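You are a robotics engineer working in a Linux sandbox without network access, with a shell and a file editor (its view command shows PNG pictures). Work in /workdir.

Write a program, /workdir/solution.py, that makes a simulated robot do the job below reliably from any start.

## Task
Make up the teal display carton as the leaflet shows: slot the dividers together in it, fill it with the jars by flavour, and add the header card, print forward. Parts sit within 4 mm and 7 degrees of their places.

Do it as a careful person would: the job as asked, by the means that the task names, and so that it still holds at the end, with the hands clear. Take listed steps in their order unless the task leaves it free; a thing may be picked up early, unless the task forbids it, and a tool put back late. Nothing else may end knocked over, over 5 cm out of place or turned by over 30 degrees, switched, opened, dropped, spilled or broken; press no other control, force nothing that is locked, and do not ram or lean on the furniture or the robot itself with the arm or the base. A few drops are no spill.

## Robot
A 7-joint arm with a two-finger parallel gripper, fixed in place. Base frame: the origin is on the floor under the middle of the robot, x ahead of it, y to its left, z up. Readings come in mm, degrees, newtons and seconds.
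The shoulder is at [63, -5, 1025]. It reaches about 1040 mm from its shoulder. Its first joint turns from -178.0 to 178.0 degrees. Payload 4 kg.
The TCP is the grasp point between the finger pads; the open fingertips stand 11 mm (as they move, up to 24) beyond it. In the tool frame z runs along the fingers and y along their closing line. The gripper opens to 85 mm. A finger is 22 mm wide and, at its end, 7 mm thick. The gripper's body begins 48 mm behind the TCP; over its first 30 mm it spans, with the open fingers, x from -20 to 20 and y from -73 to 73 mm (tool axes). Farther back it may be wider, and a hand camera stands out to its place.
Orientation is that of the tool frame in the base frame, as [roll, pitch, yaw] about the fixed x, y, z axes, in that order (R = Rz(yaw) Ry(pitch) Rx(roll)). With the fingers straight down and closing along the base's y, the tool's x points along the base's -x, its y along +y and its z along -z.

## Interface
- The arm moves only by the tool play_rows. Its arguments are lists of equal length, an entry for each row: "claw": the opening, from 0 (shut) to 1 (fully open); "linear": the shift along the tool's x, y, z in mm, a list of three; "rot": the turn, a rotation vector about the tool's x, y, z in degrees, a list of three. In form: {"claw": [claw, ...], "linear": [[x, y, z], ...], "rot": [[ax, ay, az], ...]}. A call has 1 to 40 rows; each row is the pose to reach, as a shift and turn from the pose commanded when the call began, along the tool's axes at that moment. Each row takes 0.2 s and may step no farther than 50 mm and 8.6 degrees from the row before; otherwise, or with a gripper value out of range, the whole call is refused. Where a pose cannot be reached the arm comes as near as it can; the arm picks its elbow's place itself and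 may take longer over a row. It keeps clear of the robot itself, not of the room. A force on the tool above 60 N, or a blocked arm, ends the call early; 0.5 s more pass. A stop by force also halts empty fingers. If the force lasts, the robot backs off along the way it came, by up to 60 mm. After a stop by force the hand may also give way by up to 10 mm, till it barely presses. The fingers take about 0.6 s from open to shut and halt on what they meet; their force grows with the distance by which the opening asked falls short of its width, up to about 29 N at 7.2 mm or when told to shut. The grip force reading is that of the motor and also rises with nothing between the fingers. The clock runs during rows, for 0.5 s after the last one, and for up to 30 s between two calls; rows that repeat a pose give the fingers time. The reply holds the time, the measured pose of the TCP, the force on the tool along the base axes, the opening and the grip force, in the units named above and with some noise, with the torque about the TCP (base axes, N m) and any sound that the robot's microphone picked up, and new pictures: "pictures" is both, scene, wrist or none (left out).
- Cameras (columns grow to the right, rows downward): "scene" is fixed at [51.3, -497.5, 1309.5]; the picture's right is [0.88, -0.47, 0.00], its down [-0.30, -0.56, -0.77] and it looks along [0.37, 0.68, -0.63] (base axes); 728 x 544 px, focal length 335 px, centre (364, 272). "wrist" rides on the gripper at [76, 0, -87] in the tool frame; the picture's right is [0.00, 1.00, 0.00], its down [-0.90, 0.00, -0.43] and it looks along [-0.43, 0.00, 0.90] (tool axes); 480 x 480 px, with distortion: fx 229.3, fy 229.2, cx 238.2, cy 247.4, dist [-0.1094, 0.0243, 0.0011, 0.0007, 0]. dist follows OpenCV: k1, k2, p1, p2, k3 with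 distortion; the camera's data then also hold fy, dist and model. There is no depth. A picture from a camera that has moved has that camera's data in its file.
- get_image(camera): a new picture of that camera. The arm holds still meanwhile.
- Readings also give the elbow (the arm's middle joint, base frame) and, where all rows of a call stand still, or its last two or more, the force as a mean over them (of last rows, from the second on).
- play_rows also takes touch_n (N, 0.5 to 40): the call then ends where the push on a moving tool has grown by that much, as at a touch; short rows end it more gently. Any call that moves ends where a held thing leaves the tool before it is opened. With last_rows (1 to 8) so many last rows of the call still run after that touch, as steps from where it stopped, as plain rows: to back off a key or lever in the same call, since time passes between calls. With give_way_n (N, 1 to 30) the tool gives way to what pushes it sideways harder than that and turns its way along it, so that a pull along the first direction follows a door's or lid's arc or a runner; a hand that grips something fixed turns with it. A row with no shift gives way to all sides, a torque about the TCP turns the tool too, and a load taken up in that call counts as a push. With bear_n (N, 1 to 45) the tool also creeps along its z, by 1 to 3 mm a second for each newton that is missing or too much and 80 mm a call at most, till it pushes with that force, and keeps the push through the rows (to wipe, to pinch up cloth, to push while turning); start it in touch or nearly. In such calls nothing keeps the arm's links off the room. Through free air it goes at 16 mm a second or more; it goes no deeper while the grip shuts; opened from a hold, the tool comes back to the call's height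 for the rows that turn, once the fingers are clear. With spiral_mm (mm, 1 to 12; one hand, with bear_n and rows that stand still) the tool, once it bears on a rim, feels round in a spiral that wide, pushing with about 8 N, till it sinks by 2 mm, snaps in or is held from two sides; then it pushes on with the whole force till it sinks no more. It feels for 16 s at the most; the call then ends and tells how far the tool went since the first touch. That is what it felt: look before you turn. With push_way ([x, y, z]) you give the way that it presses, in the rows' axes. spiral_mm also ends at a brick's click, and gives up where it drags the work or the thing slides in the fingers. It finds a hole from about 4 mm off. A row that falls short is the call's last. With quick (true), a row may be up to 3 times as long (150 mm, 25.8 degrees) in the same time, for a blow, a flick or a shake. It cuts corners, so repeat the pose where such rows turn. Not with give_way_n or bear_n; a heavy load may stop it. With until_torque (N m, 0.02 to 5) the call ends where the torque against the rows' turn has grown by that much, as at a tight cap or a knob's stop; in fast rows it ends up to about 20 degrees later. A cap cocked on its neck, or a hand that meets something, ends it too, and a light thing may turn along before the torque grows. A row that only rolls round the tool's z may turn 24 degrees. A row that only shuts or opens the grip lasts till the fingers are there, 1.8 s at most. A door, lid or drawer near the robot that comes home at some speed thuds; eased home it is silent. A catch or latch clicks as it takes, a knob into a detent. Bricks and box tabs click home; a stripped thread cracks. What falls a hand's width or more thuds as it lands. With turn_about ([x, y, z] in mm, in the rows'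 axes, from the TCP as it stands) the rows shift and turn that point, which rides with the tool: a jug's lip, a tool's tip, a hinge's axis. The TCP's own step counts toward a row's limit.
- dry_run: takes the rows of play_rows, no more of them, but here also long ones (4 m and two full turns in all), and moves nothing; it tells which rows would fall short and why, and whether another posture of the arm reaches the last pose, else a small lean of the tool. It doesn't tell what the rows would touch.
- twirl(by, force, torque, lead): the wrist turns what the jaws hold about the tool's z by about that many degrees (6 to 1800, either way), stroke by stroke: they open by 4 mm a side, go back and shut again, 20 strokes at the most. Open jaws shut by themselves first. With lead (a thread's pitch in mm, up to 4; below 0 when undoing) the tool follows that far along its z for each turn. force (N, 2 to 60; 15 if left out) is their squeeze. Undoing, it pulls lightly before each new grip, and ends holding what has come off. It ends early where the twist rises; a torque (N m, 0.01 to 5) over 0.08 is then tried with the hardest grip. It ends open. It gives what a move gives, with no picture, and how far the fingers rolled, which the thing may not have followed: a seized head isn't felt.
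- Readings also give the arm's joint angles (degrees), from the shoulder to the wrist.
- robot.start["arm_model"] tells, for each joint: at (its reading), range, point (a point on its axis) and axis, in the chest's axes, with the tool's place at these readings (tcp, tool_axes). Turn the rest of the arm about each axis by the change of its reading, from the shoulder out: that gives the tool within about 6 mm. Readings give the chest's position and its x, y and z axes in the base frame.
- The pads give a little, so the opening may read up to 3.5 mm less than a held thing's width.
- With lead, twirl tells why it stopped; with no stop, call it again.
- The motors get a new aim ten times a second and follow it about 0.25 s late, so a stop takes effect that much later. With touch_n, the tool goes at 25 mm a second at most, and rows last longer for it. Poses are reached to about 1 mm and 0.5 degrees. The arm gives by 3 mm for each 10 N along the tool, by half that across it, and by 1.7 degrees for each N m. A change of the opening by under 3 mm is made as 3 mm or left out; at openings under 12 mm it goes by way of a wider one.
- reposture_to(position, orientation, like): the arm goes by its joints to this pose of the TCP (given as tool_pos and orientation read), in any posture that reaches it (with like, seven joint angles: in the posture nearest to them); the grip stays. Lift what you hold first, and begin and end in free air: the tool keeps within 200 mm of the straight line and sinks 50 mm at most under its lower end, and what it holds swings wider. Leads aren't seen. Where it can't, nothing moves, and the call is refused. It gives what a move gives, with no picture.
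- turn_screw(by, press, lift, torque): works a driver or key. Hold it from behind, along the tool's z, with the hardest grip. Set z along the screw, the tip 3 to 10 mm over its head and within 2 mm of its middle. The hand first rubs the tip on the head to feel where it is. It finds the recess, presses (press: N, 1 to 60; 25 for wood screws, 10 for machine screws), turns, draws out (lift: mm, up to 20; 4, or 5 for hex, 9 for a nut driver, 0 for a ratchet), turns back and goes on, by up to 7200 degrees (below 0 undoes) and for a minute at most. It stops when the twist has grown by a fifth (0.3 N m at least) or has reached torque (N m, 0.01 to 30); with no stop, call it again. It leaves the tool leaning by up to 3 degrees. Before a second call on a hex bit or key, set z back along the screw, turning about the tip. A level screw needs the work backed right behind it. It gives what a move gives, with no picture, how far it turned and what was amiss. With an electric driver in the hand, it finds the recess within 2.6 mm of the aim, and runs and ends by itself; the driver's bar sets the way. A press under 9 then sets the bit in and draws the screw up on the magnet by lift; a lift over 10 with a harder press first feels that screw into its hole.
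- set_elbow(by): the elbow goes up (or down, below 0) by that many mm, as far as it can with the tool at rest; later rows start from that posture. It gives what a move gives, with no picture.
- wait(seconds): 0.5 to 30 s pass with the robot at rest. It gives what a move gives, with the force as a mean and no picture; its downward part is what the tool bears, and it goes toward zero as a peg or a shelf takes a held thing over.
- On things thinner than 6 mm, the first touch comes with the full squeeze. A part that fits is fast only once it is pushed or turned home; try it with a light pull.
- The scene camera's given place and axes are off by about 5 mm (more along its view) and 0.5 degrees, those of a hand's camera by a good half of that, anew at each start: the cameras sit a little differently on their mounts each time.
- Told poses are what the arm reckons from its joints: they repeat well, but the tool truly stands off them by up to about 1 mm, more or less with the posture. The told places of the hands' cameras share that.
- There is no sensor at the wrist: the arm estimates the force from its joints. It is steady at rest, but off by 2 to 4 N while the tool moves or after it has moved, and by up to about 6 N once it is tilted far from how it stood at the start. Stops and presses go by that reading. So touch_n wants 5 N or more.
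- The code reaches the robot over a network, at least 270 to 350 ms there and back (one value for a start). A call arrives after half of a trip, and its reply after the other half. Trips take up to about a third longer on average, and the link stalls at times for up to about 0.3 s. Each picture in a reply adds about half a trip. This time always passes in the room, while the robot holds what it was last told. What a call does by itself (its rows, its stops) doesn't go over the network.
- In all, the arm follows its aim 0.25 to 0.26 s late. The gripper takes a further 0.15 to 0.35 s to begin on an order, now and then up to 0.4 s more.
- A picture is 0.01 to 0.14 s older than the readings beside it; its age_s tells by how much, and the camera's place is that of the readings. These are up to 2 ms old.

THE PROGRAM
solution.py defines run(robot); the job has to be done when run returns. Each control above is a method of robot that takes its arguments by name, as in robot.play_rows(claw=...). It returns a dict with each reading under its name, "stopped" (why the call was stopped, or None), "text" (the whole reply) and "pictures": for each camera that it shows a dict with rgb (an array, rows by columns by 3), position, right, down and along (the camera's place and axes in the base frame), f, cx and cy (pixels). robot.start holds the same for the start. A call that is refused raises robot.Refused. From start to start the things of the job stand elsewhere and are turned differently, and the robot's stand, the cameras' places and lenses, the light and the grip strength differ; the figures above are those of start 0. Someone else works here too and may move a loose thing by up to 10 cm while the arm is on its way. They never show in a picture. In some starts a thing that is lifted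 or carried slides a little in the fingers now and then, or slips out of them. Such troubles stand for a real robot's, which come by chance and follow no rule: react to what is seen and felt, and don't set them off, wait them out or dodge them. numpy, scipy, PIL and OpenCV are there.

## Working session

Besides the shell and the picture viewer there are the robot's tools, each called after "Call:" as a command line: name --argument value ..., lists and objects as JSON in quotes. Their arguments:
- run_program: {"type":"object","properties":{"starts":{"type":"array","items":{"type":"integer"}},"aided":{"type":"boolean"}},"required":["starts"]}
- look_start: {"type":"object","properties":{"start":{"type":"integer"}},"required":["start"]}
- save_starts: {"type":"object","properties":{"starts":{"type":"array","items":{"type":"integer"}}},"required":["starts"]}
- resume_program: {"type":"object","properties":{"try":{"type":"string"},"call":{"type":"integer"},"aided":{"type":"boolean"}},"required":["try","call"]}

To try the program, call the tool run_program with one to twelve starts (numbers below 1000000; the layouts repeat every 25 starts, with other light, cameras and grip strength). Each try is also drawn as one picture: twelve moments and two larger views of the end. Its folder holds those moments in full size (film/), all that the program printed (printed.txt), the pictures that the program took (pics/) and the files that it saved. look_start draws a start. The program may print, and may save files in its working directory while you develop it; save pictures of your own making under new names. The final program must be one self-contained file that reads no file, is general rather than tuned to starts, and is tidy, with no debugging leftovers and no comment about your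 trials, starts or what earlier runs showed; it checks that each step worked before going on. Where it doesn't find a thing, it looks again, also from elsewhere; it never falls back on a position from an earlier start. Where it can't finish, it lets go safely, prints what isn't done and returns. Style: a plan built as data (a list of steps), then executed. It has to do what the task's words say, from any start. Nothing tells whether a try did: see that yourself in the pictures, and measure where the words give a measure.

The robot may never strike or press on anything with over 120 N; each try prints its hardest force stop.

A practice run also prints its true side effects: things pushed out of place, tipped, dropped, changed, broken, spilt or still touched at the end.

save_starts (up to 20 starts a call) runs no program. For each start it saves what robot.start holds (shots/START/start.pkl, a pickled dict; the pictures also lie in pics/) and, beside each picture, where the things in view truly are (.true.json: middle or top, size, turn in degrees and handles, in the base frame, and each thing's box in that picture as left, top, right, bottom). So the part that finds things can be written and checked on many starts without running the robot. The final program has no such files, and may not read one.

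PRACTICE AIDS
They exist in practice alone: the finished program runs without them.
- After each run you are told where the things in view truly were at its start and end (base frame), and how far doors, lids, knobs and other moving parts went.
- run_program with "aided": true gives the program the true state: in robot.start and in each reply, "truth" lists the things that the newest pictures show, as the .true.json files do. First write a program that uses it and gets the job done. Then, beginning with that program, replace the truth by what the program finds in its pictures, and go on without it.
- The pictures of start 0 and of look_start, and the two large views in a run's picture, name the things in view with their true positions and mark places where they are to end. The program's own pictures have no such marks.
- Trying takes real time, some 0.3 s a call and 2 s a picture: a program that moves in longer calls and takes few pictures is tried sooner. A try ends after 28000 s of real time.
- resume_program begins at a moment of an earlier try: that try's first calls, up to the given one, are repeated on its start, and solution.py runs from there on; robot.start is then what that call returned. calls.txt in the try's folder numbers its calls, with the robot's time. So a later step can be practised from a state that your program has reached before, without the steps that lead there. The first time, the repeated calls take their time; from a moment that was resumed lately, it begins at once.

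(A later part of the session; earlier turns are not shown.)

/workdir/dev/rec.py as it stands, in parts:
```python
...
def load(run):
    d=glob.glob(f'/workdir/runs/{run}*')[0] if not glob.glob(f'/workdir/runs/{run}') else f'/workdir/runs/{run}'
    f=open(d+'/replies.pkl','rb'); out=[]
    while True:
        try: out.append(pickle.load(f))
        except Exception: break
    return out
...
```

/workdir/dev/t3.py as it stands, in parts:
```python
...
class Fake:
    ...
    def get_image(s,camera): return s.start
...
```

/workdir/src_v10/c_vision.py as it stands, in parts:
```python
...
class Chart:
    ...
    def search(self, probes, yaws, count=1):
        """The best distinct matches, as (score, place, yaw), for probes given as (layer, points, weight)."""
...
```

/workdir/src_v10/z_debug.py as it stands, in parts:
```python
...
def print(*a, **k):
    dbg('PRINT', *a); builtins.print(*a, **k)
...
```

```bash
cd /workdir && python3 - <<'E'
import json,glob
for s in (731,739):
    print(s,' '.join(f"{p[-14:-11]}:{json.load(open(p))['position'][2]:.0f}" for p in sorted(glob.glob(f'runs/056_start{s}/pics/*_wrist.json'))[8:60]))
E
cat dev/rec.py | head -30; cat dev/lib.py | head -30
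```

```text
731 017:1204 019:1203 020:1180 022:993 024:920 030:959 034:935 039:930 040:945 043:1004 047:935 048:958 050:980 051:958 054:927 059:919 070:962 071:1002 073:919 078:959 080:935 085:929 086:944 088:1003 092:935 093:957 094:979 095:958 098:926 102:919 111:926 113:1002 117:933 118:954 119:976 120:955 122:933 126:918 135:926 137:1002 140:931 143:932 144:953 145:975 146:954 148:931 152:926 161:959 163:1002 164:927 170:992 171:919
739 017:1205 019:1204 020:1182 022:994 024:921 029:961 033:937 038:932 039:947 042:1005 046:937 047:959 049:982 050:959 053:928 058:921 059:937 061:1004 066:937 067:958 068:981 070:959 072:937 077:932 088:964 089:992 090:928 095:968 098:944 102:938 103:953 105:1012 109:944 110:967 111:988 112:967 115:945 119:930 129:972 130:992 131:927 136:966 138:944 139:938 144:971 145:1093 146:1046 150:1046 153:1008 157:994 167:1071 168:1110
import pickle,cv2,numpy as np,sys,glob
def load(run):
    d=glob.glob(f'/workdir/runs/{run}*')[0] if not glob.glob(f'/workdir/runs/{run}') else f'/workdir/runs/{run}'
    f=open(d+'/replies.pkl','rb'); out=[]
    while True:
        try: out.append(pickle.load(f))
        except Exception: break
    return out
def dec(r):
    r=dict(r); r['pictures']={c:dict(p,rgb=cv2.imdecode(p['rgb'],1)) for c,p in r['pictures'].items()}; return r
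if __name__=='__main__':
    # rec.py run cols scale n[@x0,y0,x1,y1] ...
    R=load(sys.argv[1]); cols=int(sys.argv[2]); sc=float(sys.argv[3]); T=[]
    for a in sys.argv[4:]:
        if ':' in a: r,a=a.split(':'); R=load(r)
        n,*c=a.split('@'); im=list(dec(R[int(n)][2])['pictures'].values())[0]['rgb'][:,:,::-1]
        if c: x0,y0,x1,y1=map(int,c[0].split(',')); im=im[y0:y1,x0:x1]
        im=cv2.resize(im,None,fx=sc,fy=sc,interpolation=cv2.INTER_CUBIC if sc>1 else cv2.INTER_AREA); cv2.putText(im,n,(3,14),0,0.5,(255,0,255),1); T.append(im)
    h=max(t.shape[0] for t in T); w=max(t.shape[1] for t in T); M=np.zeros((h*-(-len(T)//cols),w*cols,3),np.uint8)
    for k,t in enumerate(T): M[k//cols*h:k//cols*h+t.shape[0],k%cols*w:k%cols*w+t.shape[1]]=t
    cv2.imwrite('/workdir/dev/m.png',M)
import glob,pickle,json,time,sys
for f in sorted(glob.glob('/workdir/src/[a-z]_*.py')): exec(compile(open(f).read(),f,'exec'))
np.set_printoptions(suppress=True,precision=2,linewidth=220)
def truth(s):
    t=json.load(open(f'/workdir/shots/{s%25}/pics/000_scene.true.json'))['things']
    carton=pose(t[0]['centre'][:2]+[740],t[0]['yaw']); block=pose(t[2]['centre'][:2]+[740],t[2]['yaw'])
    return carton,block,[(x['name'].split()[0],np.array(x['centre'][:2]+[824.])) for x in t if 'jar' in x['name']]
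def diff(a,b):
    d=inverse(a)@b; return np.r_[origin(d),yaw_of(d)]
def pk(f):
    d=pickle.load(open(f,'rb')); return View(d['pictures']['wrist'],d['last']['opening'])
```

```bash
cd /workdir && cat > dev/pm.py <<'E'
import cv2,sys,numpy as np
cols=int(sys.argv[1]); sc=float(sys.argv[2]); T=[]
for a in sys.argv[3:]:
    if ':' in a: r,a=a.split(':')
    n,*c=a.split('@'); im=cv2.imread(f'/workdir/runs/{r}/pics/{int(n):03d}_wrist.png')
    if c: x0,y0,x1,y1=map(int,c[0].split(',')); im=im[y0:y1,x0:x1]
    im=cv2.resize(im,None,fx=sc,fy=sc,interpolation=cv2.INTER_CUBIC if sc>1 else cv2.INTER_AREA); cv2.putText(im,r[-3:]+':'+n,(3,14),0,0.5,(255,0,255),1); T.append(im)
h=max(t.shape[0] for t in T); w=max(t.shape[1] for t in T); M=np.zeros((h*-(-len(T)//cols),w*cols,3),np.uint8)
for k,t in enumerate(T): M[k//cols*h:k//cols*h+t.shape[0],k%cols*w:k%cols*w+t.shape[1]]=t
cv2.imwrite('/workdir/dev/m.png',M)
E
python3 dev/pm.py 3 1 056_start731:24 056_start739:24 38 056_start741:24 056_start733:22 056_start739:72
```

```text
[ WARN:0@0.119] global loadsave.cpp:275 findDecoder imread_('/workdir/runs/056_start733/pics/022_wrist.png'): can't open/read file: check file path/integrity
Traceback (most recent call last):
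  File "/workdir/dev/pm.py", line 7, in <module>
    im=cv2.resize(im,None,fx=sc,fy=sc,interpolation=cv2.INTER_CUBIC if sc>1 else cv2.INTER_AREA); cv2.putText(im,r[-3:]+':'+n,(3,14),0,0.5,(255,0,255),1); T.append(im)
cv2.error: OpenCV(4.12.0) /io/opencv/modules/imgproc/src/resize.cpp:4208: error: (-215:Assertion failed) !ssize.empty() in function 'resize'
```

View /workdir/dev/m.png

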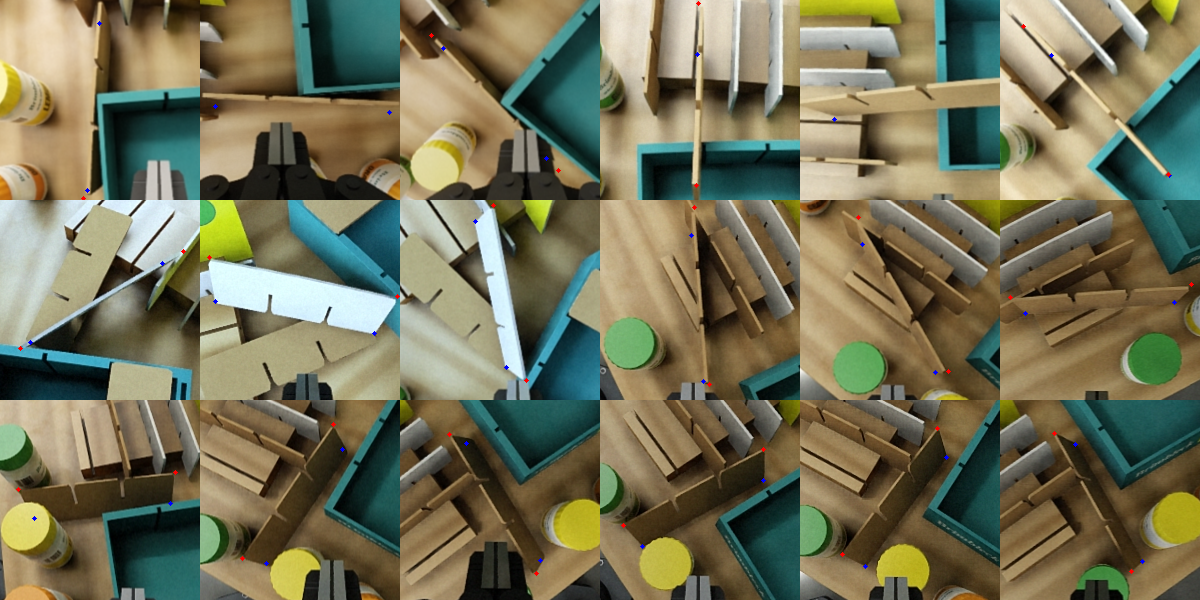

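```bash
cd /workdir && for s in 731 733 739 741; do ls runs/056_start$s/pics/*wrist.png | sed 's/.*\/\(...\)_.*/\1/' | sed -n 9,30p | tr '\n' ' '; echo; done; sed -n 14,27p runs/056_start731/calls.txt | tr '\n' ';'
```

```text
017 019 020 022 024 030 034 039 040 043 047 048 050 051 054 059 070 071 073 078 080 085 
014 016 017 019 021 027 031 036 037 040 044 045 047 048 051 056 067 068 070 075 078 082 
017 019 020 022 024 029 033 038 039 042 046 047 049 050 053 058 059 061 066 067 068 070 
014 016 017 022 024 029 033 038 039 042 046 047 049 050 053 058 069 070 072 077 079 084 
14 49.8 s play_rows;15 57.8 s play_rows;16 63.7 s play_rows;17 68.0 s play_rows;18 69.6 s play_rows;19 71.4 s play_rows;20 75.8 s play_rows;21 82.1 s play_rows;22 83.5 s play_rows;23 92.7 s play_rows;24 101.5 s play_rows;25 103.9 s play_rows;26 105.9 s play_rows;27 108.3 s play_rows;
```

```bash
cd /workdir && python3 dev/pm.py 3 1 056_start731:39 85 056_start739:38 58 056_start741:38 056_start733:36
```

```text
(no output)
```

View /workdir/dev/m.png

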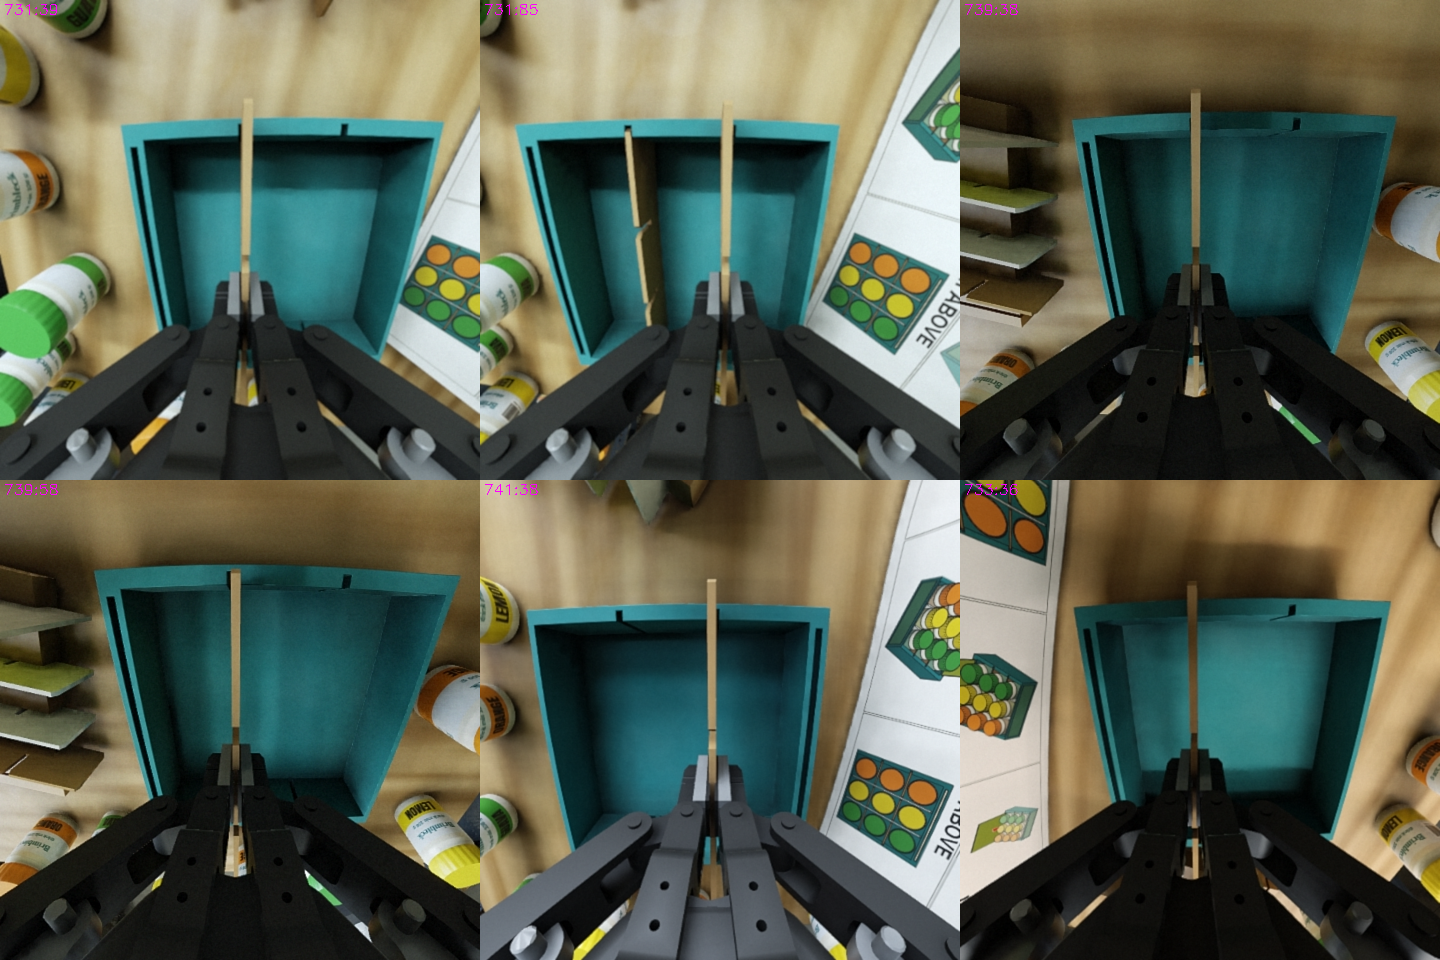

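```bash
cd /workdir && cat build.py && sed -n 1,50p src/z_debug.py && grep -n "#dbg" src/[a-g]*.py | grep -v "^\S*\s*dbg(" | cut -c1-200
```

```text
import glob,sys,re
final='final' in sys.argv
src=''.join(open(f).read() for f in sorted(glob.glob('/workdir/src/[a-y]_*.py')))
if final: src=''.join(l for l in src.splitlines(True) if not l.rstrip().endswith('#dbg'))
else:
    src+=open('/workdir/src/z_debug.py').read()
    src+="DROP = dict(slide={}, first=0.25, lose=0.4, seed=0, jar=0, card=0, most=6, rows=lambda n: (3, n - 4))\n"+''.join(f'DROP.update({a})\n' for a in sys.argv[1:])
compile(src,'solution.py','exec')
open('/workdir/solution.py','w').write(src.rstrip()+'\n'); print(len(src.splitlines()),'lines')

import pickle, time, traceback, builtins, warnings
warnings.filterwarnings("ignore", "Gimbal")
np.set_printoptions(suppress=True, precision=2, linewidth=250)
_LOG = [None]
def _fmt(x):
    if isinstance(x, np.ndarray) and x.shape == (4, 4):
        return '<' + ' '.join(f'{v:.1f}' for v in origin(x)) + '|' + ' '.join(f'{v:.1f}' for v in angles(x)) + '>'
    if isinstance(x, np.ndarray) and x.ndim == 1:
        return '[' + ' '.join(f'{v:.2f}'.rstrip('0').rstrip('.') for v in x) + ']'
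    if isinstance(x, (float, np.floating)):
        return f'{x:.2f}'
    return str(x)
def dbg(*a):
    if _LOG[0]: builtins.print(*map(_fmt, a), file=_LOG[0])
def print(*a, **k):
    dbg('PRINT', *a); builtins.print(*a, **k)
class Recorder:
    def __init__(s, robot):
        s._r = robot; s.start = robot.start; s.Refused = robot.Refused; s.n = 0; s.seen = {}; s.last = robot.start; s.drops = 0; s.rng = np.random.default_rng(int(time.time() * 1000) + int(robot.start['tool_pos'][0] * 1000) % 9973)
        s.replay = type(robot).__name__ == 'Replay'
        if not s.replay:
            _LOG[0] = open('log.txt', 'w', buffering=1)
            s.f = open('replies.pkl', 'wb'); s.save('start', {}, robot.start)
        s.truth(robot.start)
    def save(s, name, kw, r):
        if s.replay: return
        r = dict(r)
        r['pictures'] = {c: dict(p, rgb=cv2.imencode('.png', np.asarray(p['rgb']))[1]) for c, p in (r.get('pictures') or {}).items()}
        pickle.dump((name, kw, r), s.f); s.f.flush()
    def truth(s, r):
        t = r.get('truth') or []
        if isinstance(t, dict): t = t.get('things', [])
        for x in t:
            key = (x['name'], tuple(x.get('centre', ())), x.get('yaw'), x.get('tilt'))
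            if key not in s.seen and any(w in x['name'] for w in ('jar', 'strip', 'header', 'carton')):
                s.seen[key] = 1; dbg('      TRUE', *key)
    def inject(s, kw):
        n = len(kw['claw']); op = s.last['opening']
        p = DROP['jar'] if 45 < op < 53 else DROP['card'] if 1 < op < 5 else 0
        if DROP.get('once'):
            pk = _PK[0]; key = (pk.held and pk.held.kind, len(pk.bench.contents))
            p = DROP['once'].get(key[1], 0) if key[0] in ('brown', 'white') and key not in s.seen and 'touch_n' not in kw and n > 10 else 0
            if p: s.seen[key] = 1
        if kw['claw'][0] == 0 and 'touch_n' not in kw and n > 10 and s.drops < DROP['most'] and s.rng.random() < p:
            k = int(s.rng.integers(*DROP['rows'](n))); m = min(n, k + 7); s.drops += 1
            dbg('INJECT', k, n)
            r = dict(s._r.play_rows(claw=[0] * k + [(op + 14) / 85] * (m - k), linear=kw['linear'][:m], rot=kw['rot'][:m], pictures='wrist'))
            r['stopped'] = 'the held thing left the tool'
            return r
src/g_packing.py:554:    robot = Recorder(robot)  #dbg
```

```bash
cd /workdir && python3 - <<'E'
import json,glob
L=[l.split() for l in open('runs/056_start736/calls.txt')]
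t=[float(l[1]) for l in L]
print(' '.join(f'{i+1}:{t[i]-t[i-1]:.1f}{"" if L[i][3]=="play_rows" else L[i][3][:3]}' for i in range(160,len(L))))
print(' '.join(f"{p[-13:-10]}:{json.load(open(p))['position'][2]:.0f}" for p in [q.replace('.json','.jso')+'n' for q in sorted(glob.glob(f'runs/056_start736/pics/*_wrist.json'))[-75:]]))
print([p.split('/')[-1][:3] for p in sorted(glob.glob(f'runs/056_start736/pics/*_wrist.json'))[-75:]])
E
```

```text
161:2.2 162:5.2 163:7.2 164:1.5 165:3.0 166:2.3 167:3.9 168:4.4 169:4.3 170:5.0 171:1.7 172:2.1 173:4.8 174:8.4 175:2.4 176:4.8 177:9.1 178:3.7 179:1.4 180:3.8 181:1.5 182:8.9 183:8.9 184:1.7 185:8.9 186:8.9 187:8.9 188:8.9 189:5.2 190:1.5 191:2.1 192:1.8 193:4.1 194:2.7 195:11.7 196:2.8rep 197:3.1 198:3.3 199:2.9 200:4.5 201:2.7 202:11.7 203:4.1rep 204:2.6 205:3.3 206:3.0 207:4.9 208:2.3 209:12.6 210:1.9 211:4.5rep 212:3.2 213:3.3 214:3.0 215:6.0 216:4.1 217:5.1 218:1.8 219:1.9 220:5.0 221:6.3 222:1.5 223:3.4 224:1.6 225:2.2 226:1.9 227:1.4 228:3.5 229:1.4 230:9.2 231:9.3 232:2.2 233:4.9 234:9.0 235:2.6 236:1.4 237:9.1 238:8.8 239:1.7 240:9.2 241:8.8 242:8.9 243:9.1 244:5.3 245:1.5 246:2.0 247:1.9 248:4.5 249:2.8 250:12.0 251:3.7rep 252:2.7 253:3.3 254:3.0 255:4.5 256:2.6 257:12.0 258:3.0rep 259:3.0 260:3.3 261:3.0 262:4.8 263:2.8 264:11.2 265:4.0rep 266:2.7 267:3.3 268:3.0 269:4.1 270:2.8 271:11.5
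48_:970 51_:1028 55_:1011 56_:968 59_:1028 63_:1011 64_:970 67_:1028 71_:1011 72_:970 75_:1028 78_:1011 80_:970 83_:1028 86_:1011 87_:970 91_:1029 94_:1011 95_:970 98_:1028 02_:1011 03_:970 06_:1029 10_:1013 11_:1072 12_:1072 13_:1084 14_:1020 18_:1061 22_:1051 25_:975 27_:975 31_:957 41_:1071 42_:1108 45_:1204 46_:1204 47_:1181 48_:1072 49_:1110 53_:1204 54_:1204 55_:1181 56_:1093 57_:1110 58_:1101 61_:1204 62_:1204 63_:1181 65_:1102 66_:1034 70_:1068 72_:1042 77_:1024 79_:1023 84_:1057 87_:990 90_:973 00_:1072 01_:1109 05_:1204 06_:1204 07_:1181 08_:1093 09_:1110 12_:1204 13_:1203 14_:1182 15_:1072 16_:1110 20_:1204 21_:1204 22_:1181 23_:1093 24_:1110
['148', '151', '155', '156', '159', '163', '164', '167', '171', '172', '175', '178', '180', '183', '186', '187', '191', '194', '195', '198', '202', '203', '206', '210', '211', '212', '213', '214', '218', '222', '225', '227', '231', '241', '242', '245', '246', '247', '248', '249', '253', '254', '255', '256', '257', '258', '261', '262', '263', '265', '266', '270', '272', '277', '279', '284', '287', '290', '300', '301', '305', '306', '307', '308', '309', '312', '313', '314', '315', '316', '320', '321', '322', '323', '324']
```

```bash
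cd /workdir && python3 dev/pm.py 5 0.62 056_start736:213 214 218 222 225 227 231 241 242 257 258 270 272 277 279 284 287 290 300 301
```

```text
(no output)
```

View /workdir/dev/m.png

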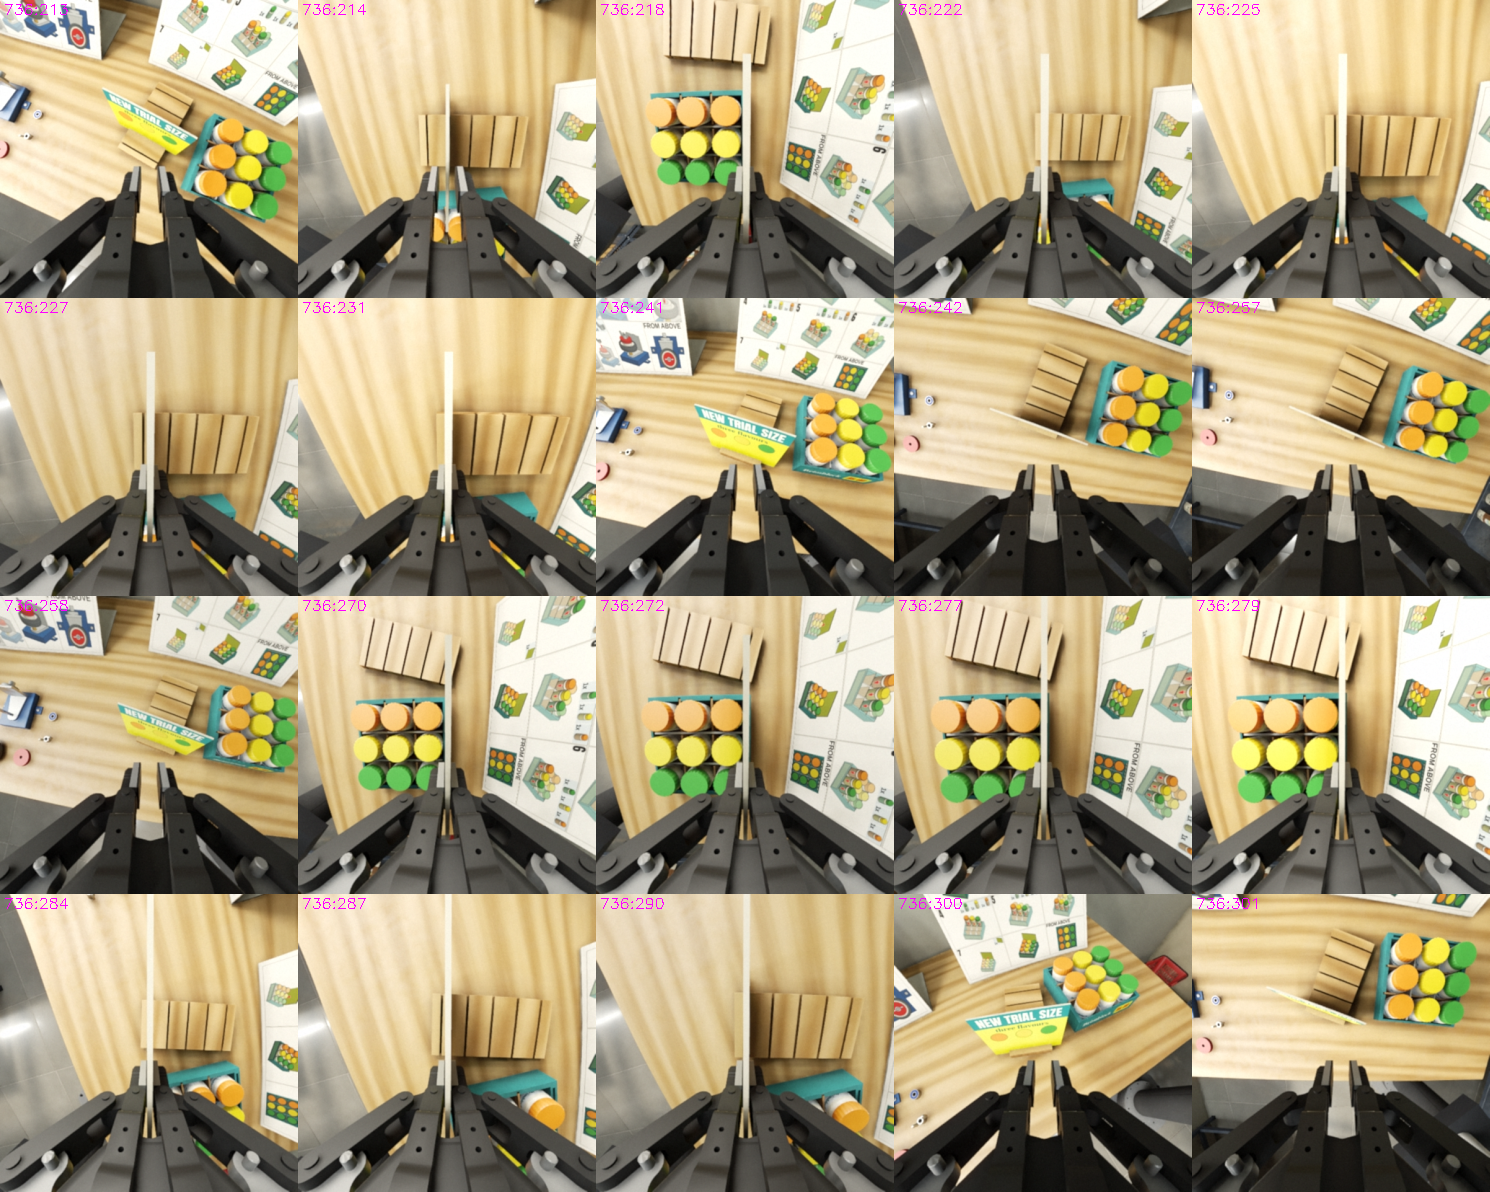

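```bash
cd /workdir && grep -n "^def \|^class " src/c_vision.py | tr '\n' ' '; echo; python3 - <<'E'
import re
s=open('/workdir/src/c_vision.py').read()
for name in ('class View','def fit_edges','def card_edges','def fit_block','def search_card','def print_share','def fit_card','def search_block'):
    m=re.search(r'^'+name+r'\b.*?(?=^(def|class|@|# ---))',s,re.S|re.M)
    if m: print(m.group(0).rstrip()+'\n')
E
```

```text
3:class View: 75:def ramp(value, low, high): 79:def hsv(rgb): 84:def teal(rgb): 89:def yellow(rgb): 94:def white(rgb): 99:def tan(rgb): 104:def unlike(one, other, scale): 109:def mean_seen(values, missing=0.0): 115:class Chart: 144:def edge(start, end, outward, change, count): 152:def peak(slope, offsets, reach): 161:class Trace: 187:def fit_edges(sights, place, spread, reaches): 208:class Fit: 214:def in_sight(view, frame, edges, solids, margin=0.0): 221:def spot_carton(view): 232:def search_carton(view, near, table): 245:def carton_edges(eye): 265:def carton_sight(view, carton, solids=()): 269:def fit_carton(view, carton, solids, reaches=(8, 4, 2), rise=0.01): 280:def calibrate(views, carton): 293:def search_block(views, near, table, stock, yaws): 318:def card_edges(kind, eye): 333:def fit_card(view, card, solids=()): 345:def card_shift(view, card): 355:def print_share(view, header): 370:def search_lean(view, block, seat): 384:def fit_block(views, block, cards, solids): 408:def search_card(views, kind, planes, shifts, span, depth, solids): 425:class Lid: 454:def match_lids(lids, flavours): 461:def search_lids(views, near, span, height): 484:def fit_lid(view, middle): 509:def shades(rgb, hue): 517:def jar_edges(): 535:class JarSearch: 587:def divider_edges(kind): 594:class DividerSearch: 
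class View:
    """A picture with its camera.  The opening is given for the hand's camera only."""

    def __init__(self, picture, opening=None, correction=np.eye(4)):
        self.rgb = np.asarray(picture["rgb"], np.float32)
        self.focal = np.array([picture["f"], picture.get("fy", picture["f"])])
        self.centre = np.array([picture["cx"], picture["cy"]])
        self.distortion = np.array(picture.get("dist", np.zeros(5)), float)
        self.told = pose(picture["position"])
        axes = np.column_stack([picture["right"], picture["down"], picture["along"]])
        self.told[:3, :3] = Rotation.from_matrix(axes).as_matrix()
        self.frame = self.told @ correction
        self.opening = opening

    @property
    def eye(self):
        return origin(self.frame)

    def project(self, points):
        local = (points - self.eye) @ self.frame[:3, :3]
        x, y = (np.clip(local[..., k] / np.maximum(local[..., 2], 1e-3), -4, 4) for k in (0, 1))
        k1, k2, p1, p2, k3 = self.distortion
        r = x * x + y * y
        gain = 1 + r * (k1 + r * (k2 + r * k3))
        bent = [x * gain + 2 * p1 * x * y + p2 * (r + 2 * x * x), y * gain + 2 * p2 * x * y + p1 * (r + 2 * y * y)]
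        return np.stack(bent, -1) * self.focal + self.centre

    def shows(self, pixels):
        """Which pixels are in the picture and clear of the gripper."""
        rows, columns = self.rgb.shape[:2]
        inside = ((pixels > 5) & (pixels < (columns - 6, rows - 6))).all(-1)
        if self.opening is None:
            return inside
        x, y = np.moveaxis((pixels - self.centre) / self.focal, -1, 0)
        off_finger = np.maximum(np.abs(np.abs(x) - (self.opening / 2 + 4) / 122) - 0.11, 0)
        return inside & (y < np.minimum(0.06 + 1.5 * off_finger, 0.2 + 0.3 * off_finger))

    def colours(self, pixels):
        flat = pixels.reshape(len(pixels), -1, 2).astype(np.float32)
        found = cv2.remap(self.rgb, flat, None, cv2.INTER_LINEAR, borderMode=cv2.BORDER_REPLICATE)
        return found.reshape(pixels.shape[:-1] + (3,))

    def measure(self, points, quality):
        """A quality of the colour seen at each point; NaN where it is out of sight."""
        pixels = self.project(points)
        return np.where(self.shows(pixels), quality(self.colours(pixels)), np.nan)

    def thin_lines(self):
        """The view with only what is thin and lighter than its surroundings left in it."""
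        lines = copy(self)
        lines.rgb = cv2.morphologyEx(self.rgb, cv2.MORPH_TOPHAT, np.ones((5, 5), np.uint8))
        return lines

    def depths(self, solids):
        """For each pixel, how far its line of sight runs before it meets the gripper or a solid."""
        size = self.rgb.shape[1::-1]
        pixels = np.mgrid[:size[0]:3, :size[1]:3].T + 1.0
        straight = cv2.undistortPoints(((pixels - self.centre) / self.focal).reshape(-1, 1, 2), np.eye(3), self.distortion)
        rays = unit(np.insert(straight.reshape(pixels.shape), 2, 1, -1)) @ self.frame[:3, :3].T
        depth = np.zeros(pixels.shape[:2])
        for _ in range(20):
            depth += room_at(self.eye + rays * depth[..., None], solids).clip(0, 100)
        return cv2.resize(depth * self.shows(pixels), size, interpolation=cv2.INTER_NEAREST)

    def hidden(self, points, solids, margin=0.0):
        rays = points[:, None] + unit(self.eye - points)[:, None] * np.arange(3, 200, 2.5)[:, None]
        covered = np.zeros(len(points), bool)
        for solid in solids:
            covered |= solid.distance(rays).min(1) < margin
        return covered

def fit_edges(sights, place, spread, reaches):
    """Fits parameters, which start at zero, so that edges lie where the views show them.

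    A sight is a view with edge samples; place(parameters) gives a frame for each.
    Returns the parameters and, for each sight, how many samples agree and how many should.
    """
    values = np.zeros(len(spread))
    for reach in reaches:
        traces = [Trace(view, frame, edges, reach) for (view, edges), frame in zip(sights, place(values))]

        def misses(trial):
            found = np.concatenate([trace.misses(frame) for trace, frame in zip(traces, place(trial))])
            soft = reach / 5
            return np.concatenate([np.sign(found) * soft * np.sqrt(np.log1p((found / soft) ** 2)), trial / spread])

        values = least_squares(misses, values, x_scale=spread, max_nfev=25).x
    agreed = [(np.abs(trace.misses(frame)) < 0.9).sum() for trace, frame in zip(traces, place(values))]
    return values, np.array(agreed), np.array([trace.expected for trace in traces])

def card_edges(kind, eye):
    """The top and the ends of an upright card, for an eye given in the card's frame."""
    length, thick, top = CARDS[kind]
    front = np.sign(eye[1]) if abs(eye[1]) > 0.12 * (eye[2] - top) else 0
    heights, count = ((20, top - 5), 12) if kind == "header" else ((15, top - 5), 5)
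    found = []
    for s in (-1, 1):
        found.append(edge((6 - length / 2, s * thick / 2, top), (length / 2 - 6, s * thick / 2, top), s * Y,
                          DARKER, 7 if s == front else 14))
        if front:
            x, y = s * length / 2, thick / 2 * (front if s * eye[0] < length / 2 else -front)
            found.append(edge(*((x, y, z) for z in heights), s * X, ANY_CHANGE, count))
    return np.vstack(found)

def fit_block(views, block, cards, solids):
    """The block's frame, the frames of its cards and the share of each card's edges that agree.

    Each card may slide along its slot and lean in it.
    """
    starts = [search_lean(views[0], block, card.seat) if card.kind == "header" else upright(card.seat) for card in cards]

    def seats(v):
        return [leaning(seat @ pose(X * slide), lean) for seat, (slide, lean) in zip(starts, v[3:].reshape(-1, 2))]

    def base(v):
        return block @ pose((v[0], v[1], 0), v[2])

    bodies = [Solid(block @ seat, card.size) for card, seat in zip(cards, starts)]
    sights = [(view, in_sight(view, body.frame, card_edges(card.kind, apply(inverse(body.frame), view.eye)),
                              [other for other in bodies if other is not body] + list(solids), 1.0))
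              for view in views for card, body in zip(cards, bodies)]
    spread = np.array([4, 4, 3] + [v for card in cards for v in ((2.0, 3.0) if card.kind == "header" else (0.7, 0.6))])
    values, agreed, expected = fit_edges(sights, lambda v: [base(v) @ seat for seat in seats(v)] * len(views),
                                         spread, (5, 3, 2))
    agreed, expected = (count.reshape(len(views), -1).sum(0) for count in (agreed, expected))
    return base(values), seats(values), agreed / np.maximum(expected, 8)

def search_card(views, kind, planes, shifts, span, depth, solids):
    """The frame of a card that stands in one of some planes, with two places, a span apart, each raised by up to depth."""
    def fit(plane, *start):
        def place(v):
            along, left, right, lean, across, yaw = v + (*start, 0, 0)
            frame = pose((along, across, (left + right) / 2), yaw, np.degrees((right - left) / span))
            return [plane @ leaning(frame, lean)] * len(views)

        guess = place(np.zeros(6))[0]
        sights = [(view, in_sight(view, guess, card_edges(kind, apply(inverse(guess), view.eye)), solids, 2.0)) for view in views]
        values, agreed, expected = fit_edges(sights, place, np.array([4, 6, 6, 2, 1, 1.0]), (7, 4, 2))
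        return Fit((agreed / np.maximum(expected, 16)).mean() - np.abs(start).sum() / 1000, place(values)[0])

    heights, leans = np.linspace(0, depth, 1 + round(depth / 14)), (-2.5, 2.5) if kind == "header" else (0,)
    return max(itertools.starmap(fit, itertools.product(planes, shifts, heights, heights, leans)))

def print_share(view, header):
    """How much of the header's print a view shows: a teal band over yellow, however pale or dim the light makes them."""
    def share(lean, heights, low, high):
        def tinged(rgb):
            hue, saturation, _ = hsv(rgb)
            return (low < hue) & (hue < high) & (saturation > 0.1)

        points = [(x, -1.5, z) for x in range(-75, 76, 5) for z in heights]
        return mean_seen(view.measure(apply(header @ pose(lean=lean), points), tinged))

    if apply(inverse(header), view.eye)[1] > -30:
        return 0.0
    return max(min(share(lean, range(115, 146, 5), 100, 215), share(lean, (92, 98, 104), 44, 85)) for lean in (-3, -1, 1, 3))

def fit_card(view, card, solids=()):
    """How well a view shows the top edge of an upright card, and how that edge is shifted sideways and turned."""
    length, thick, top = card.size
    change = DARKER if card.size == CARDS["header"] else LESS_RED
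    edges = np.vstack([edge((10 - length / 2, s * thick / 2, top), (length / 2 - 10, s * thick / 2, top),
                            s * Y, change, 50) for s in (-1, 1)])
    (shift, turn), agreed, expected = fit_edges([(view, in_sight(view, card.frame, edges, solids))],
                                                lambda v: [card.frame @ pose(Y * v[0], v[1])], np.array([2.0, 0.5]), (4, 2))
    dbg('fit_card', shift, turn, agreed, expected)  #dbg
    return Fit(agreed[0] / max(expected[0], 16), pose(Y * shift, turn))

def search_block(views, near, table, stock, yaws):
    """The likeliest frames of the block, from the header's print, the white dividers and the cut edges on top."""
    chart = Chart(near, 520, 5)

    def common(seen, quality, height):
        """Where views agree on a colour; a card that one of them shows edge on is but a thin line."""
        layers = np.nan_to_num([chart.layer(seen, quality, table + height, shift) for shift in 2.2 * heading(np.arange(0, 360, 72))])
        best, second = np.sort(layers.max(0), 0)[:-3:-1]
        return best * (0.3 + 0.7 * second)

    def along(kinds, places, back=0.0):
        return [origin(card.seat)[:2] + (x, back) for card in stock if card.kind in kinds for x in places]

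    face, ends, dividers = (-70, -45, -15, 15, 45, 70), (-95, 95), ["brown", "white"]
    print_, band, strips = common(views, yellow, 108), common(views, teal, 126), common(views, white, 52)
    tops = common([view.thin_lines() for view in views], lambda rgb: ramp(rgb.mean(-1), 8, 30), 56)
    probes = [(print_, along(["header"], face, -4), 1.5), (print_, along(["header"], ends), -0.5),
              (band, along(["header"], face, -5), 1.0), (band, along(["header"], ends), -0.5),
              (strips, along(["white"], face), 1.0), (strips, along(["white"], ends), -0.5),
              (strips, along(["brown"], face), -0.5), (tops, along(dividers, face), 2.0),
              (tops, along(dividers, face[::2], -14) + along(dividers, face[1::2], 14), -1.5)]
    matches = chart.search([probe for probe in probes if probe[1]], yaws, 8)
    return [pose(place + Z * table, yaw) for score, place, yaw in matches if score > max(0.7, matches[0][0] - 0.7)]
```

```bash
cd /workdir && for r in 057_start736 057_start731 057_start737 057_start739; do echo $r; grep -A400 "===== set the header aside" runs/$r/log.txt | grep -B9 -A6 -m1 "^seek_card" | grep -v "miss\|^grip" | cut -c1-150; done; grep -c "white card is not where" runs/04[345]*/printed.txt runs/02[78]*/printed.txt runs/032*/printed.txt | grep -v ":0"
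```

```text
057_start736
slot_in short header 0.10
  #83 play_ 2  t390 [751.7 -34.7 869.5] F [1.6 2.5 0.6] op 14.70 q [-30 54 -37 71 14 41 38]  
  #84 play_ 5  t392 [751.3 -34.1 915.7] F [0.9 0.2 -1.5] op 14.70 q [-30 51 -38 68 13 46 37]  
  #85 play_ 13 P t396 [663.3 12.1 976.9] F [0.7 0.8 -0.1] op 14.70 q [21 27 15 96 21 32 -49]  
  #86 play_ 9 P t398 [722.8 16.4 1008.6] F [-0.4 0.5 -2.5] op 14.70 q [10 49 13 40 0 86 -57]  
seek_card 0.99 <-0.2 -40.7 6.8|-0.6 -0.0 2.3> <755.0 -28.9 820.8|-145.0 -0.0 2.3>
===== slot in the right white divider
  #87 play_ 9 P t410 [735.8 -2.3 914.5] F [-1.6 0.4 -2.8] op 14.70 q [25 49 25 69 15 51 -73]  
sight_block <781.1 -64.3 739.1|-144.9 -0.0 0.0> moved <-0.9 0.3 0.0|-0.5 -0.0 0.0> [1 0.2] [-0.05 -0.86] [-0.02 -0.15]
  #88 play_ 22 P t415 [802.6 -99.5 832.7] F [1.8 1.1 0.5] op 14.70 q [-17 68 -20 33 9 70 43]  
057_start731
slot_in short header -0.40
  #112 play_ 2  t519 [708 39.9 868.7] F [0.8 0.8 0.2] op 14.80 q [-26 52 -36 76 5 42 56]  
  #113 play_ 5  t521 [707.4 40.5 916.1] F [0.5 -1.2 0.3] op 14.80 q [-26 48 -36 74 4 48 54]  
  #114 play_ 16 P t525 [629.3 106.9 977.4] F [-1.2 -0.3 -0.7] op 14.80 q [52 34 42 91 7 43 -60]  
  #115 play_ 7 P t527 [664.7 80.2 1008.7] F [0.7 -1.4 -0.6] op 14.80 q [25 39 28 62 -10 74 -39]  
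seek_card 1.00 <-0.1 -41.0 6.4|-0.7 0.1 1.6> <710.0 45.9 820.0|-127.8 0.1 1.6>
===== slot in the right white divider
  #116 play_ 9 P t538 [683.8 66.6 914.7] F [0.4 -0.5 -0.6] op 14.80 q [42 42 39 88 2 35 -54]  
sight_block <743.5 18.6 738.7|-127.3 -0.0 0.0> moved <1.4 0.1 0.0|-0.3 -0.0 0.0> [0.94 0.24] [-0.52 -1.24] [-0.01 -0.96]
  #117 play_ 23 P t544 [775.7 -7.8 832.1] F [-1.5 0.8 -0.4] op 14.80 q [-5 66 -7 34 0 76 55]  
057_start737
  #92 set_e 0  t415 [736.9 91.6 921.4] F [-1.5 0.3 -1] op 14.70 q [-12 46 -14 74 -28 45 74]  
  #93 play_ 16 P t419 [647.1 170.3 956.7] F [1.2 0.3 0.3] op 14.70 q [75 62 82 89 -35 45 -39]  
  #94 play_ 5  t421 [647 170.3 1068.1] F [-0.2 -1.4 2.5] op 14.70 q [75 54 89 79 -29 58 -38]  
  #95 repos 0  t426 [444 111.2 1089.6] F [-3.6 1 0.5] op 14.70 q [14 12 -3 85 1 83 -0]  
  #96 play_ 12 P t429 [695.6 133.2 1009.7] F [1.1 0.2 0.2] op 14.70 q [20 45 10 47 2 81 -51]  
seek_card 0.99 <0.1 -41.0 7.6|-0.1 0.2 0.1> <741.6 97.4 821.6|-127.5 0.2 0.1>
===== slot in the right white divider
  #97 play_ 9 P t440 [714.3 117.7 915.9] F [-1.5 0.7 -0.4] op 14.70 q [35 45 23 76 18 44 -69]  
sight_block <773.1 71.0 739.0|-127.4 -0.0 0.0> moved <1.6 -0.1 0.0|-0.0 -0.0 0.0> [0.94 0.87] [-0.27 -0.49] [-0.4 -0.02]
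  #98 play_ 23 P t446 [804.1 44.1 832.7] F [-1.2 -1 -0.3] op 14.70 q [-6 70 -24 30 11 73 50]  
057_start739
  #84 play_ 2  t392 [744.2 37.1 870.1] F [-0.5 -1.5 1.7] op 14.90 q [-15 48 -21 78 0 32 34]  
  #85 play_ 5  t394 [743.4 36.7 916.8] F [0.7 -0.2 1.2] op 14.90 q [-15 44 -21 76 -0 38 33]  
  #86 play_ 16 P t398 [689.5 144 957.1] F [1.5 -1.8 0.1] op 14.90 q [55 59 57 62 -2 67 -80]  
  #87 set_e 0  t400 [689.7 144.3 957.1] F [0.5 -0.1 0.3] op 14.90 q [40 51 17 61 33 72 -100]  
  #88 play_ 9 P t403 [699.2 70 1009.8] F [0.3 -1 1.4] op 14.90 q [7 42 -6 52 12 77 -43]  
seek_card 0.90 <-1.4 -83.1 6.2|-0.8 -0.3 -3.2> <751.1 37.1 821.0|-151.0 -0.3 -3.2>
===== slot in the right white divider
  #89 play_ 9 P t414 [733.8 -23.6 892.1] F [0.4 -0.9 0.3] op 14.90 q [4 44 0 77 22 41 -49]  
sight_block <787.4 -31.9 739.9|-151.2 -0.0 0.0> moved <1.8 -1.0 0.0|-1.1 -0.0 0.0> [0.97 0.85] [0.03 -1.65] [-0.16 -3.3]
  #90 play_ 18 P t419 [804.2 -69.1 832.5] F [0.2 -0.8 1.1] op 14.90 q [-17 68 -30 37 21 67 30]  
runs/043_start705/printed.txt:1
```

```bash
cd /workdir && sed -n 1,135p src/e_planning.py
```

```text
# ----------------------------------------------------------------- planning

CARD_OPENING, JAR_OPENING, STRAY_OPENING, JAR_RELEASE = 15.0, 70.0, 62.0, 58.0
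ENTRY = CARTON[2] - CARTON_FLOOR    # a part is so far above its seat when it meets the rim
HOVER = 22.0                        # the room left under what is carried
SAG = 10.0                          # and more in case it has slid in the fingers
SWING = 55.0                        # or still more in case it has swung round in a jam
EDGE_ROOM, EDGE_SQUEEZE = 8.0, 4.0  # a fallen divider is taken by its edges, so lightly that it does not buckle
SCOOP_OPENING, SCOOP_LEAN = 38.0, 45.0


def outline(part):
    """Points on the edges of a part, in the frame of what holds it."""
    wide, deep, tall = part.size
    if part.kind in CARDS:
        return apply(part.seat, box_points((-wide / 2, -deep / 2, 0), (wide / 2, deep / 2, tall), 4))
    return apply(part.seat, np.vstack([heading(np.arange(0, 360, 12)) * wide / 2 + Z * z for z in (0, 25, 50, tall)]))


def plan_route(arm, goal, points, bench, step):
    """Poses that take the hand up, across and down to a goal, clear of a jar wherever one may have been put."""
    solids, floor = bench.solids(), bench.table + JAR[2]

    def room(hands):
        return clearance(np.vstack([apply(hand, points) for hand in hands]), solids)

    def through(corners, *pace):
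        return [arm.within_reach(hand) for a, b in zip(corners, corners[1:]) for hand in arm.line(a, b, *pace)]

    ends = (arm.aim, goal)
    turn, tight = gap(*ends)[1], min(room([goal]), HOVER) - 1.5
    lowest = min(origin(end)[2] for end in ends)
    if np.linalg.norm((origin(goal) - origin(arm.aim))[:2]) > 30 or turn > 20:
        lowest = max(lowest, floor + HOVER - min((points @ end[2, :3]).min() for end in ends))
    for height in lowest + np.arange(0, 300, 15):
        over = [arm.within_reach(raised(end, max(0, height - origin(end)[2]))) for end in ends]
        if room(over) < HOVER - 1 or room([goal] + through([goal, over[1]], 10, 4)) < tight:
            continue
        direct = over[:1] + arm.line(*over, 10, 4)
        middle = direct[len(direct) // 2]
        inward = -heading(arm.azimuth(origin(middle))) * np.clip(220 - arm.spare_reach(middle), 0, 100) / 100
        for detour in (60, 130) if turn > 45 else (0, 60, 130):
            corners = [over[0], arm.within_reach(pose(inward * detour) @ middle), over[1]]
            across = through(corners, 12, 4)
            if room(over + across) >= HOVER - 1 and all(np.linalg.norm(arm.wrist(hand)) > FOLDED + 30 for hand in across):
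                legs = [through(leg, step) for leg in ([ends[0], over[0]], corners, [over[1], goal])]
                return [hand for leg in legs for hand in leg + leg[-1:]]
    raise Setback("no clear way for the hand")


def crowding(room, least):
    """A cost that grows as the room falls toward the least that will do, and is infinite below."""
    return np.inf if room < least else max(0, least + 6 - room) ** 2 / 6


@dataclass(order=True)
class Grip:
    """A way to move a part: the hand's frame in the part's, and the frame in which the part ends."""
    cost: float
    hand: np.ndarray = field(default=None, compare=False)
    seat: np.ndarray = field(default=None, compare=False)


def hand_cost(arm, hand, lift, points, solids, least):
    """How awkward and how crowded it is to work at a pose and to rise from it."""
    outward = max(0, hand[:3, 2] @ heading(arm.azimuth(origin(hand))))
    cost = max(arm.strain(hand), arm.strain(raised(hand, lift))) + 15 * outward
    return cost + crowding(clearance(apply(hand, points), solids), least) if np.isfinite(cost) else cost


def card_grips(arm, bench, card, holder):
    """The grips by which a card can be drawn out of its holder."""
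    length, _, tall = card.size
    frame, solids, points = holder @ upright(card.seat), bench.solids(card), hand_points(CARD_OPENING)
    depth = 22 if card.kind == "header" else 15
    grips = []
    for along, yaw, tilt in itertools.product(np.linspace(-0.3, 0.3, 7) * length, (0, 180), range(-28, 50, 7)):
        grip = pose((along, 0, tall - depth), yaw, tilt) @ pose(Z * 12)
        cost = abs(along) / 15 + (tilt / 25) ** 2 + hand_cost(arm, frame @ grip, 45, points, solids, 2)
        grips.append(Grip(cost, grip))
    return sorted(grip for grip in grips if np.isfinite(grip.cost))


def deepened(kind, hand):
    """A hand's frame on a card.  On the tall header it is taken down as far as the hand's body allows."""
    points = hand_points(0)
    room = clearance(apply(hand, points[points[:, 2] >= 48]), [Solid(pose(), CARDS[kind])])
    return raised(hand, min(8 - room, 0)) if kind == "header" else hand


def card_placing(arm, holder, seats, grips, solids, lift=95):
    """The best of the grips for setting a card into one of the seats of a holder."""
    points, best = hand_points(CARD_OPENING), Grip(np.inf)
    for grip, seat in itertools.product(grips, seats):
        if grip.cost < best.cost:
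            cost = grip.cost + hand_cost(arm, holder @ seat @ grip.hand, lift, points, solids, 2)
            best = min(best, Grip(cost, grip.hand, seat))
    return best


def seats_of(goal):
    """A divider may go in either way round; the header may not."""
    return [goal.seat] if goal.kind == "header" else [goal.seat, goal.seat @ pose(yaw=180)]


def best_heading(arm, foot, grip, yaws, opening, solids, least):
    """The cost and the yaw of the best way to hold a jar that stands at foot."""
    points = hand_points(opening)
    solids = [solid for solid in solids if solid.distance(origin(foot) + Z * 20) < 170]
    return min((hand_cost(arm, foot @ pose(yaw=yaw) @ grip, JAR[2] + HOVER, points, solids, least), yaw) for yaw in yaws)


def jar_hold(tilt):
    return pose(Z * (JAR[2] - 13), tilt=tilt) @ pose(Z * 8)


def jar_placing(arm, bench, goal, hold):
    """The cost and the turn of the best way to set a held jar into its cell."""
    yaws = np.arange(0, 360, 7.5) - yaw_of(hold)
    return best_heading(arm, bench.carton @ goal.seat, hold, yaws, JAR_RELEASE, bench.solids(goal), -1.5)


def jar_grip(arm, bench, jar, goal, opening):
    grips = []
    for tilt in (12, 18, 24, 30, 36):
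        hold = jar_hold(tilt)
        cost, yaw = best_heading(arm, jar.seat, hold, np.arange(0, 360, 10), opening, bench.solids(jar), (opening - 60) / 3)
        grips.append(Grip(cost + jar_placing(arm, bench, goal, hold)[0] + tilt / 12, pose(yaw=yaw) @ hold))
    return min(grips)


def rescue_grip(arm, bench, jar, least):
    """The best way to take up a stray jar and stand it on a free spot, or else to lay it there for another grip."""
    table, solids, points = bench.table_top(), bench.solids(jar), hand_points(STRAY_OPENING)
    spots, grips = bench.free_spots(jar)[:3], []
```

```bash
cd /workdir && cat > solution.py <<'E'
def run(robot):
    s=robot.start
    print(s['text'][:500])
    r=robot.get_image(camera='wrist')
    t=r['truth']; t=t.get('things',t) if isinstance(t,dict) else t
    for x in t:
        if 'header' in x['name'] or 'carton' in x['name']: print(x)
E
grep -h -A60 "===== add the header" runs/04[2345]*/log.txt runs/057*/log.txt | grep "^squared" | awk '{print $2}' | sort -n | tr '\n' ' '
```

```text
-2.25 -1.30 -0.92 -0.56 -0.55 -0.55 -0.51 -0.51 -0.44 -0.41 -0.41 -0.40 -0.40 -0.38 -0.36 -0.35 -0.33 -0.30 -0.30 -0.30 -0.29 -0.26 -0.26 -0.25 -0.21 -0.21 -0.19 -0.17 -0.13 -0.10 -0.05 0.10 4.31 4.31 4.41 4.77 4.87 28.10 28.30 31.16 33.26 33.36 36.15 36.45 43.48 43.58 
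```

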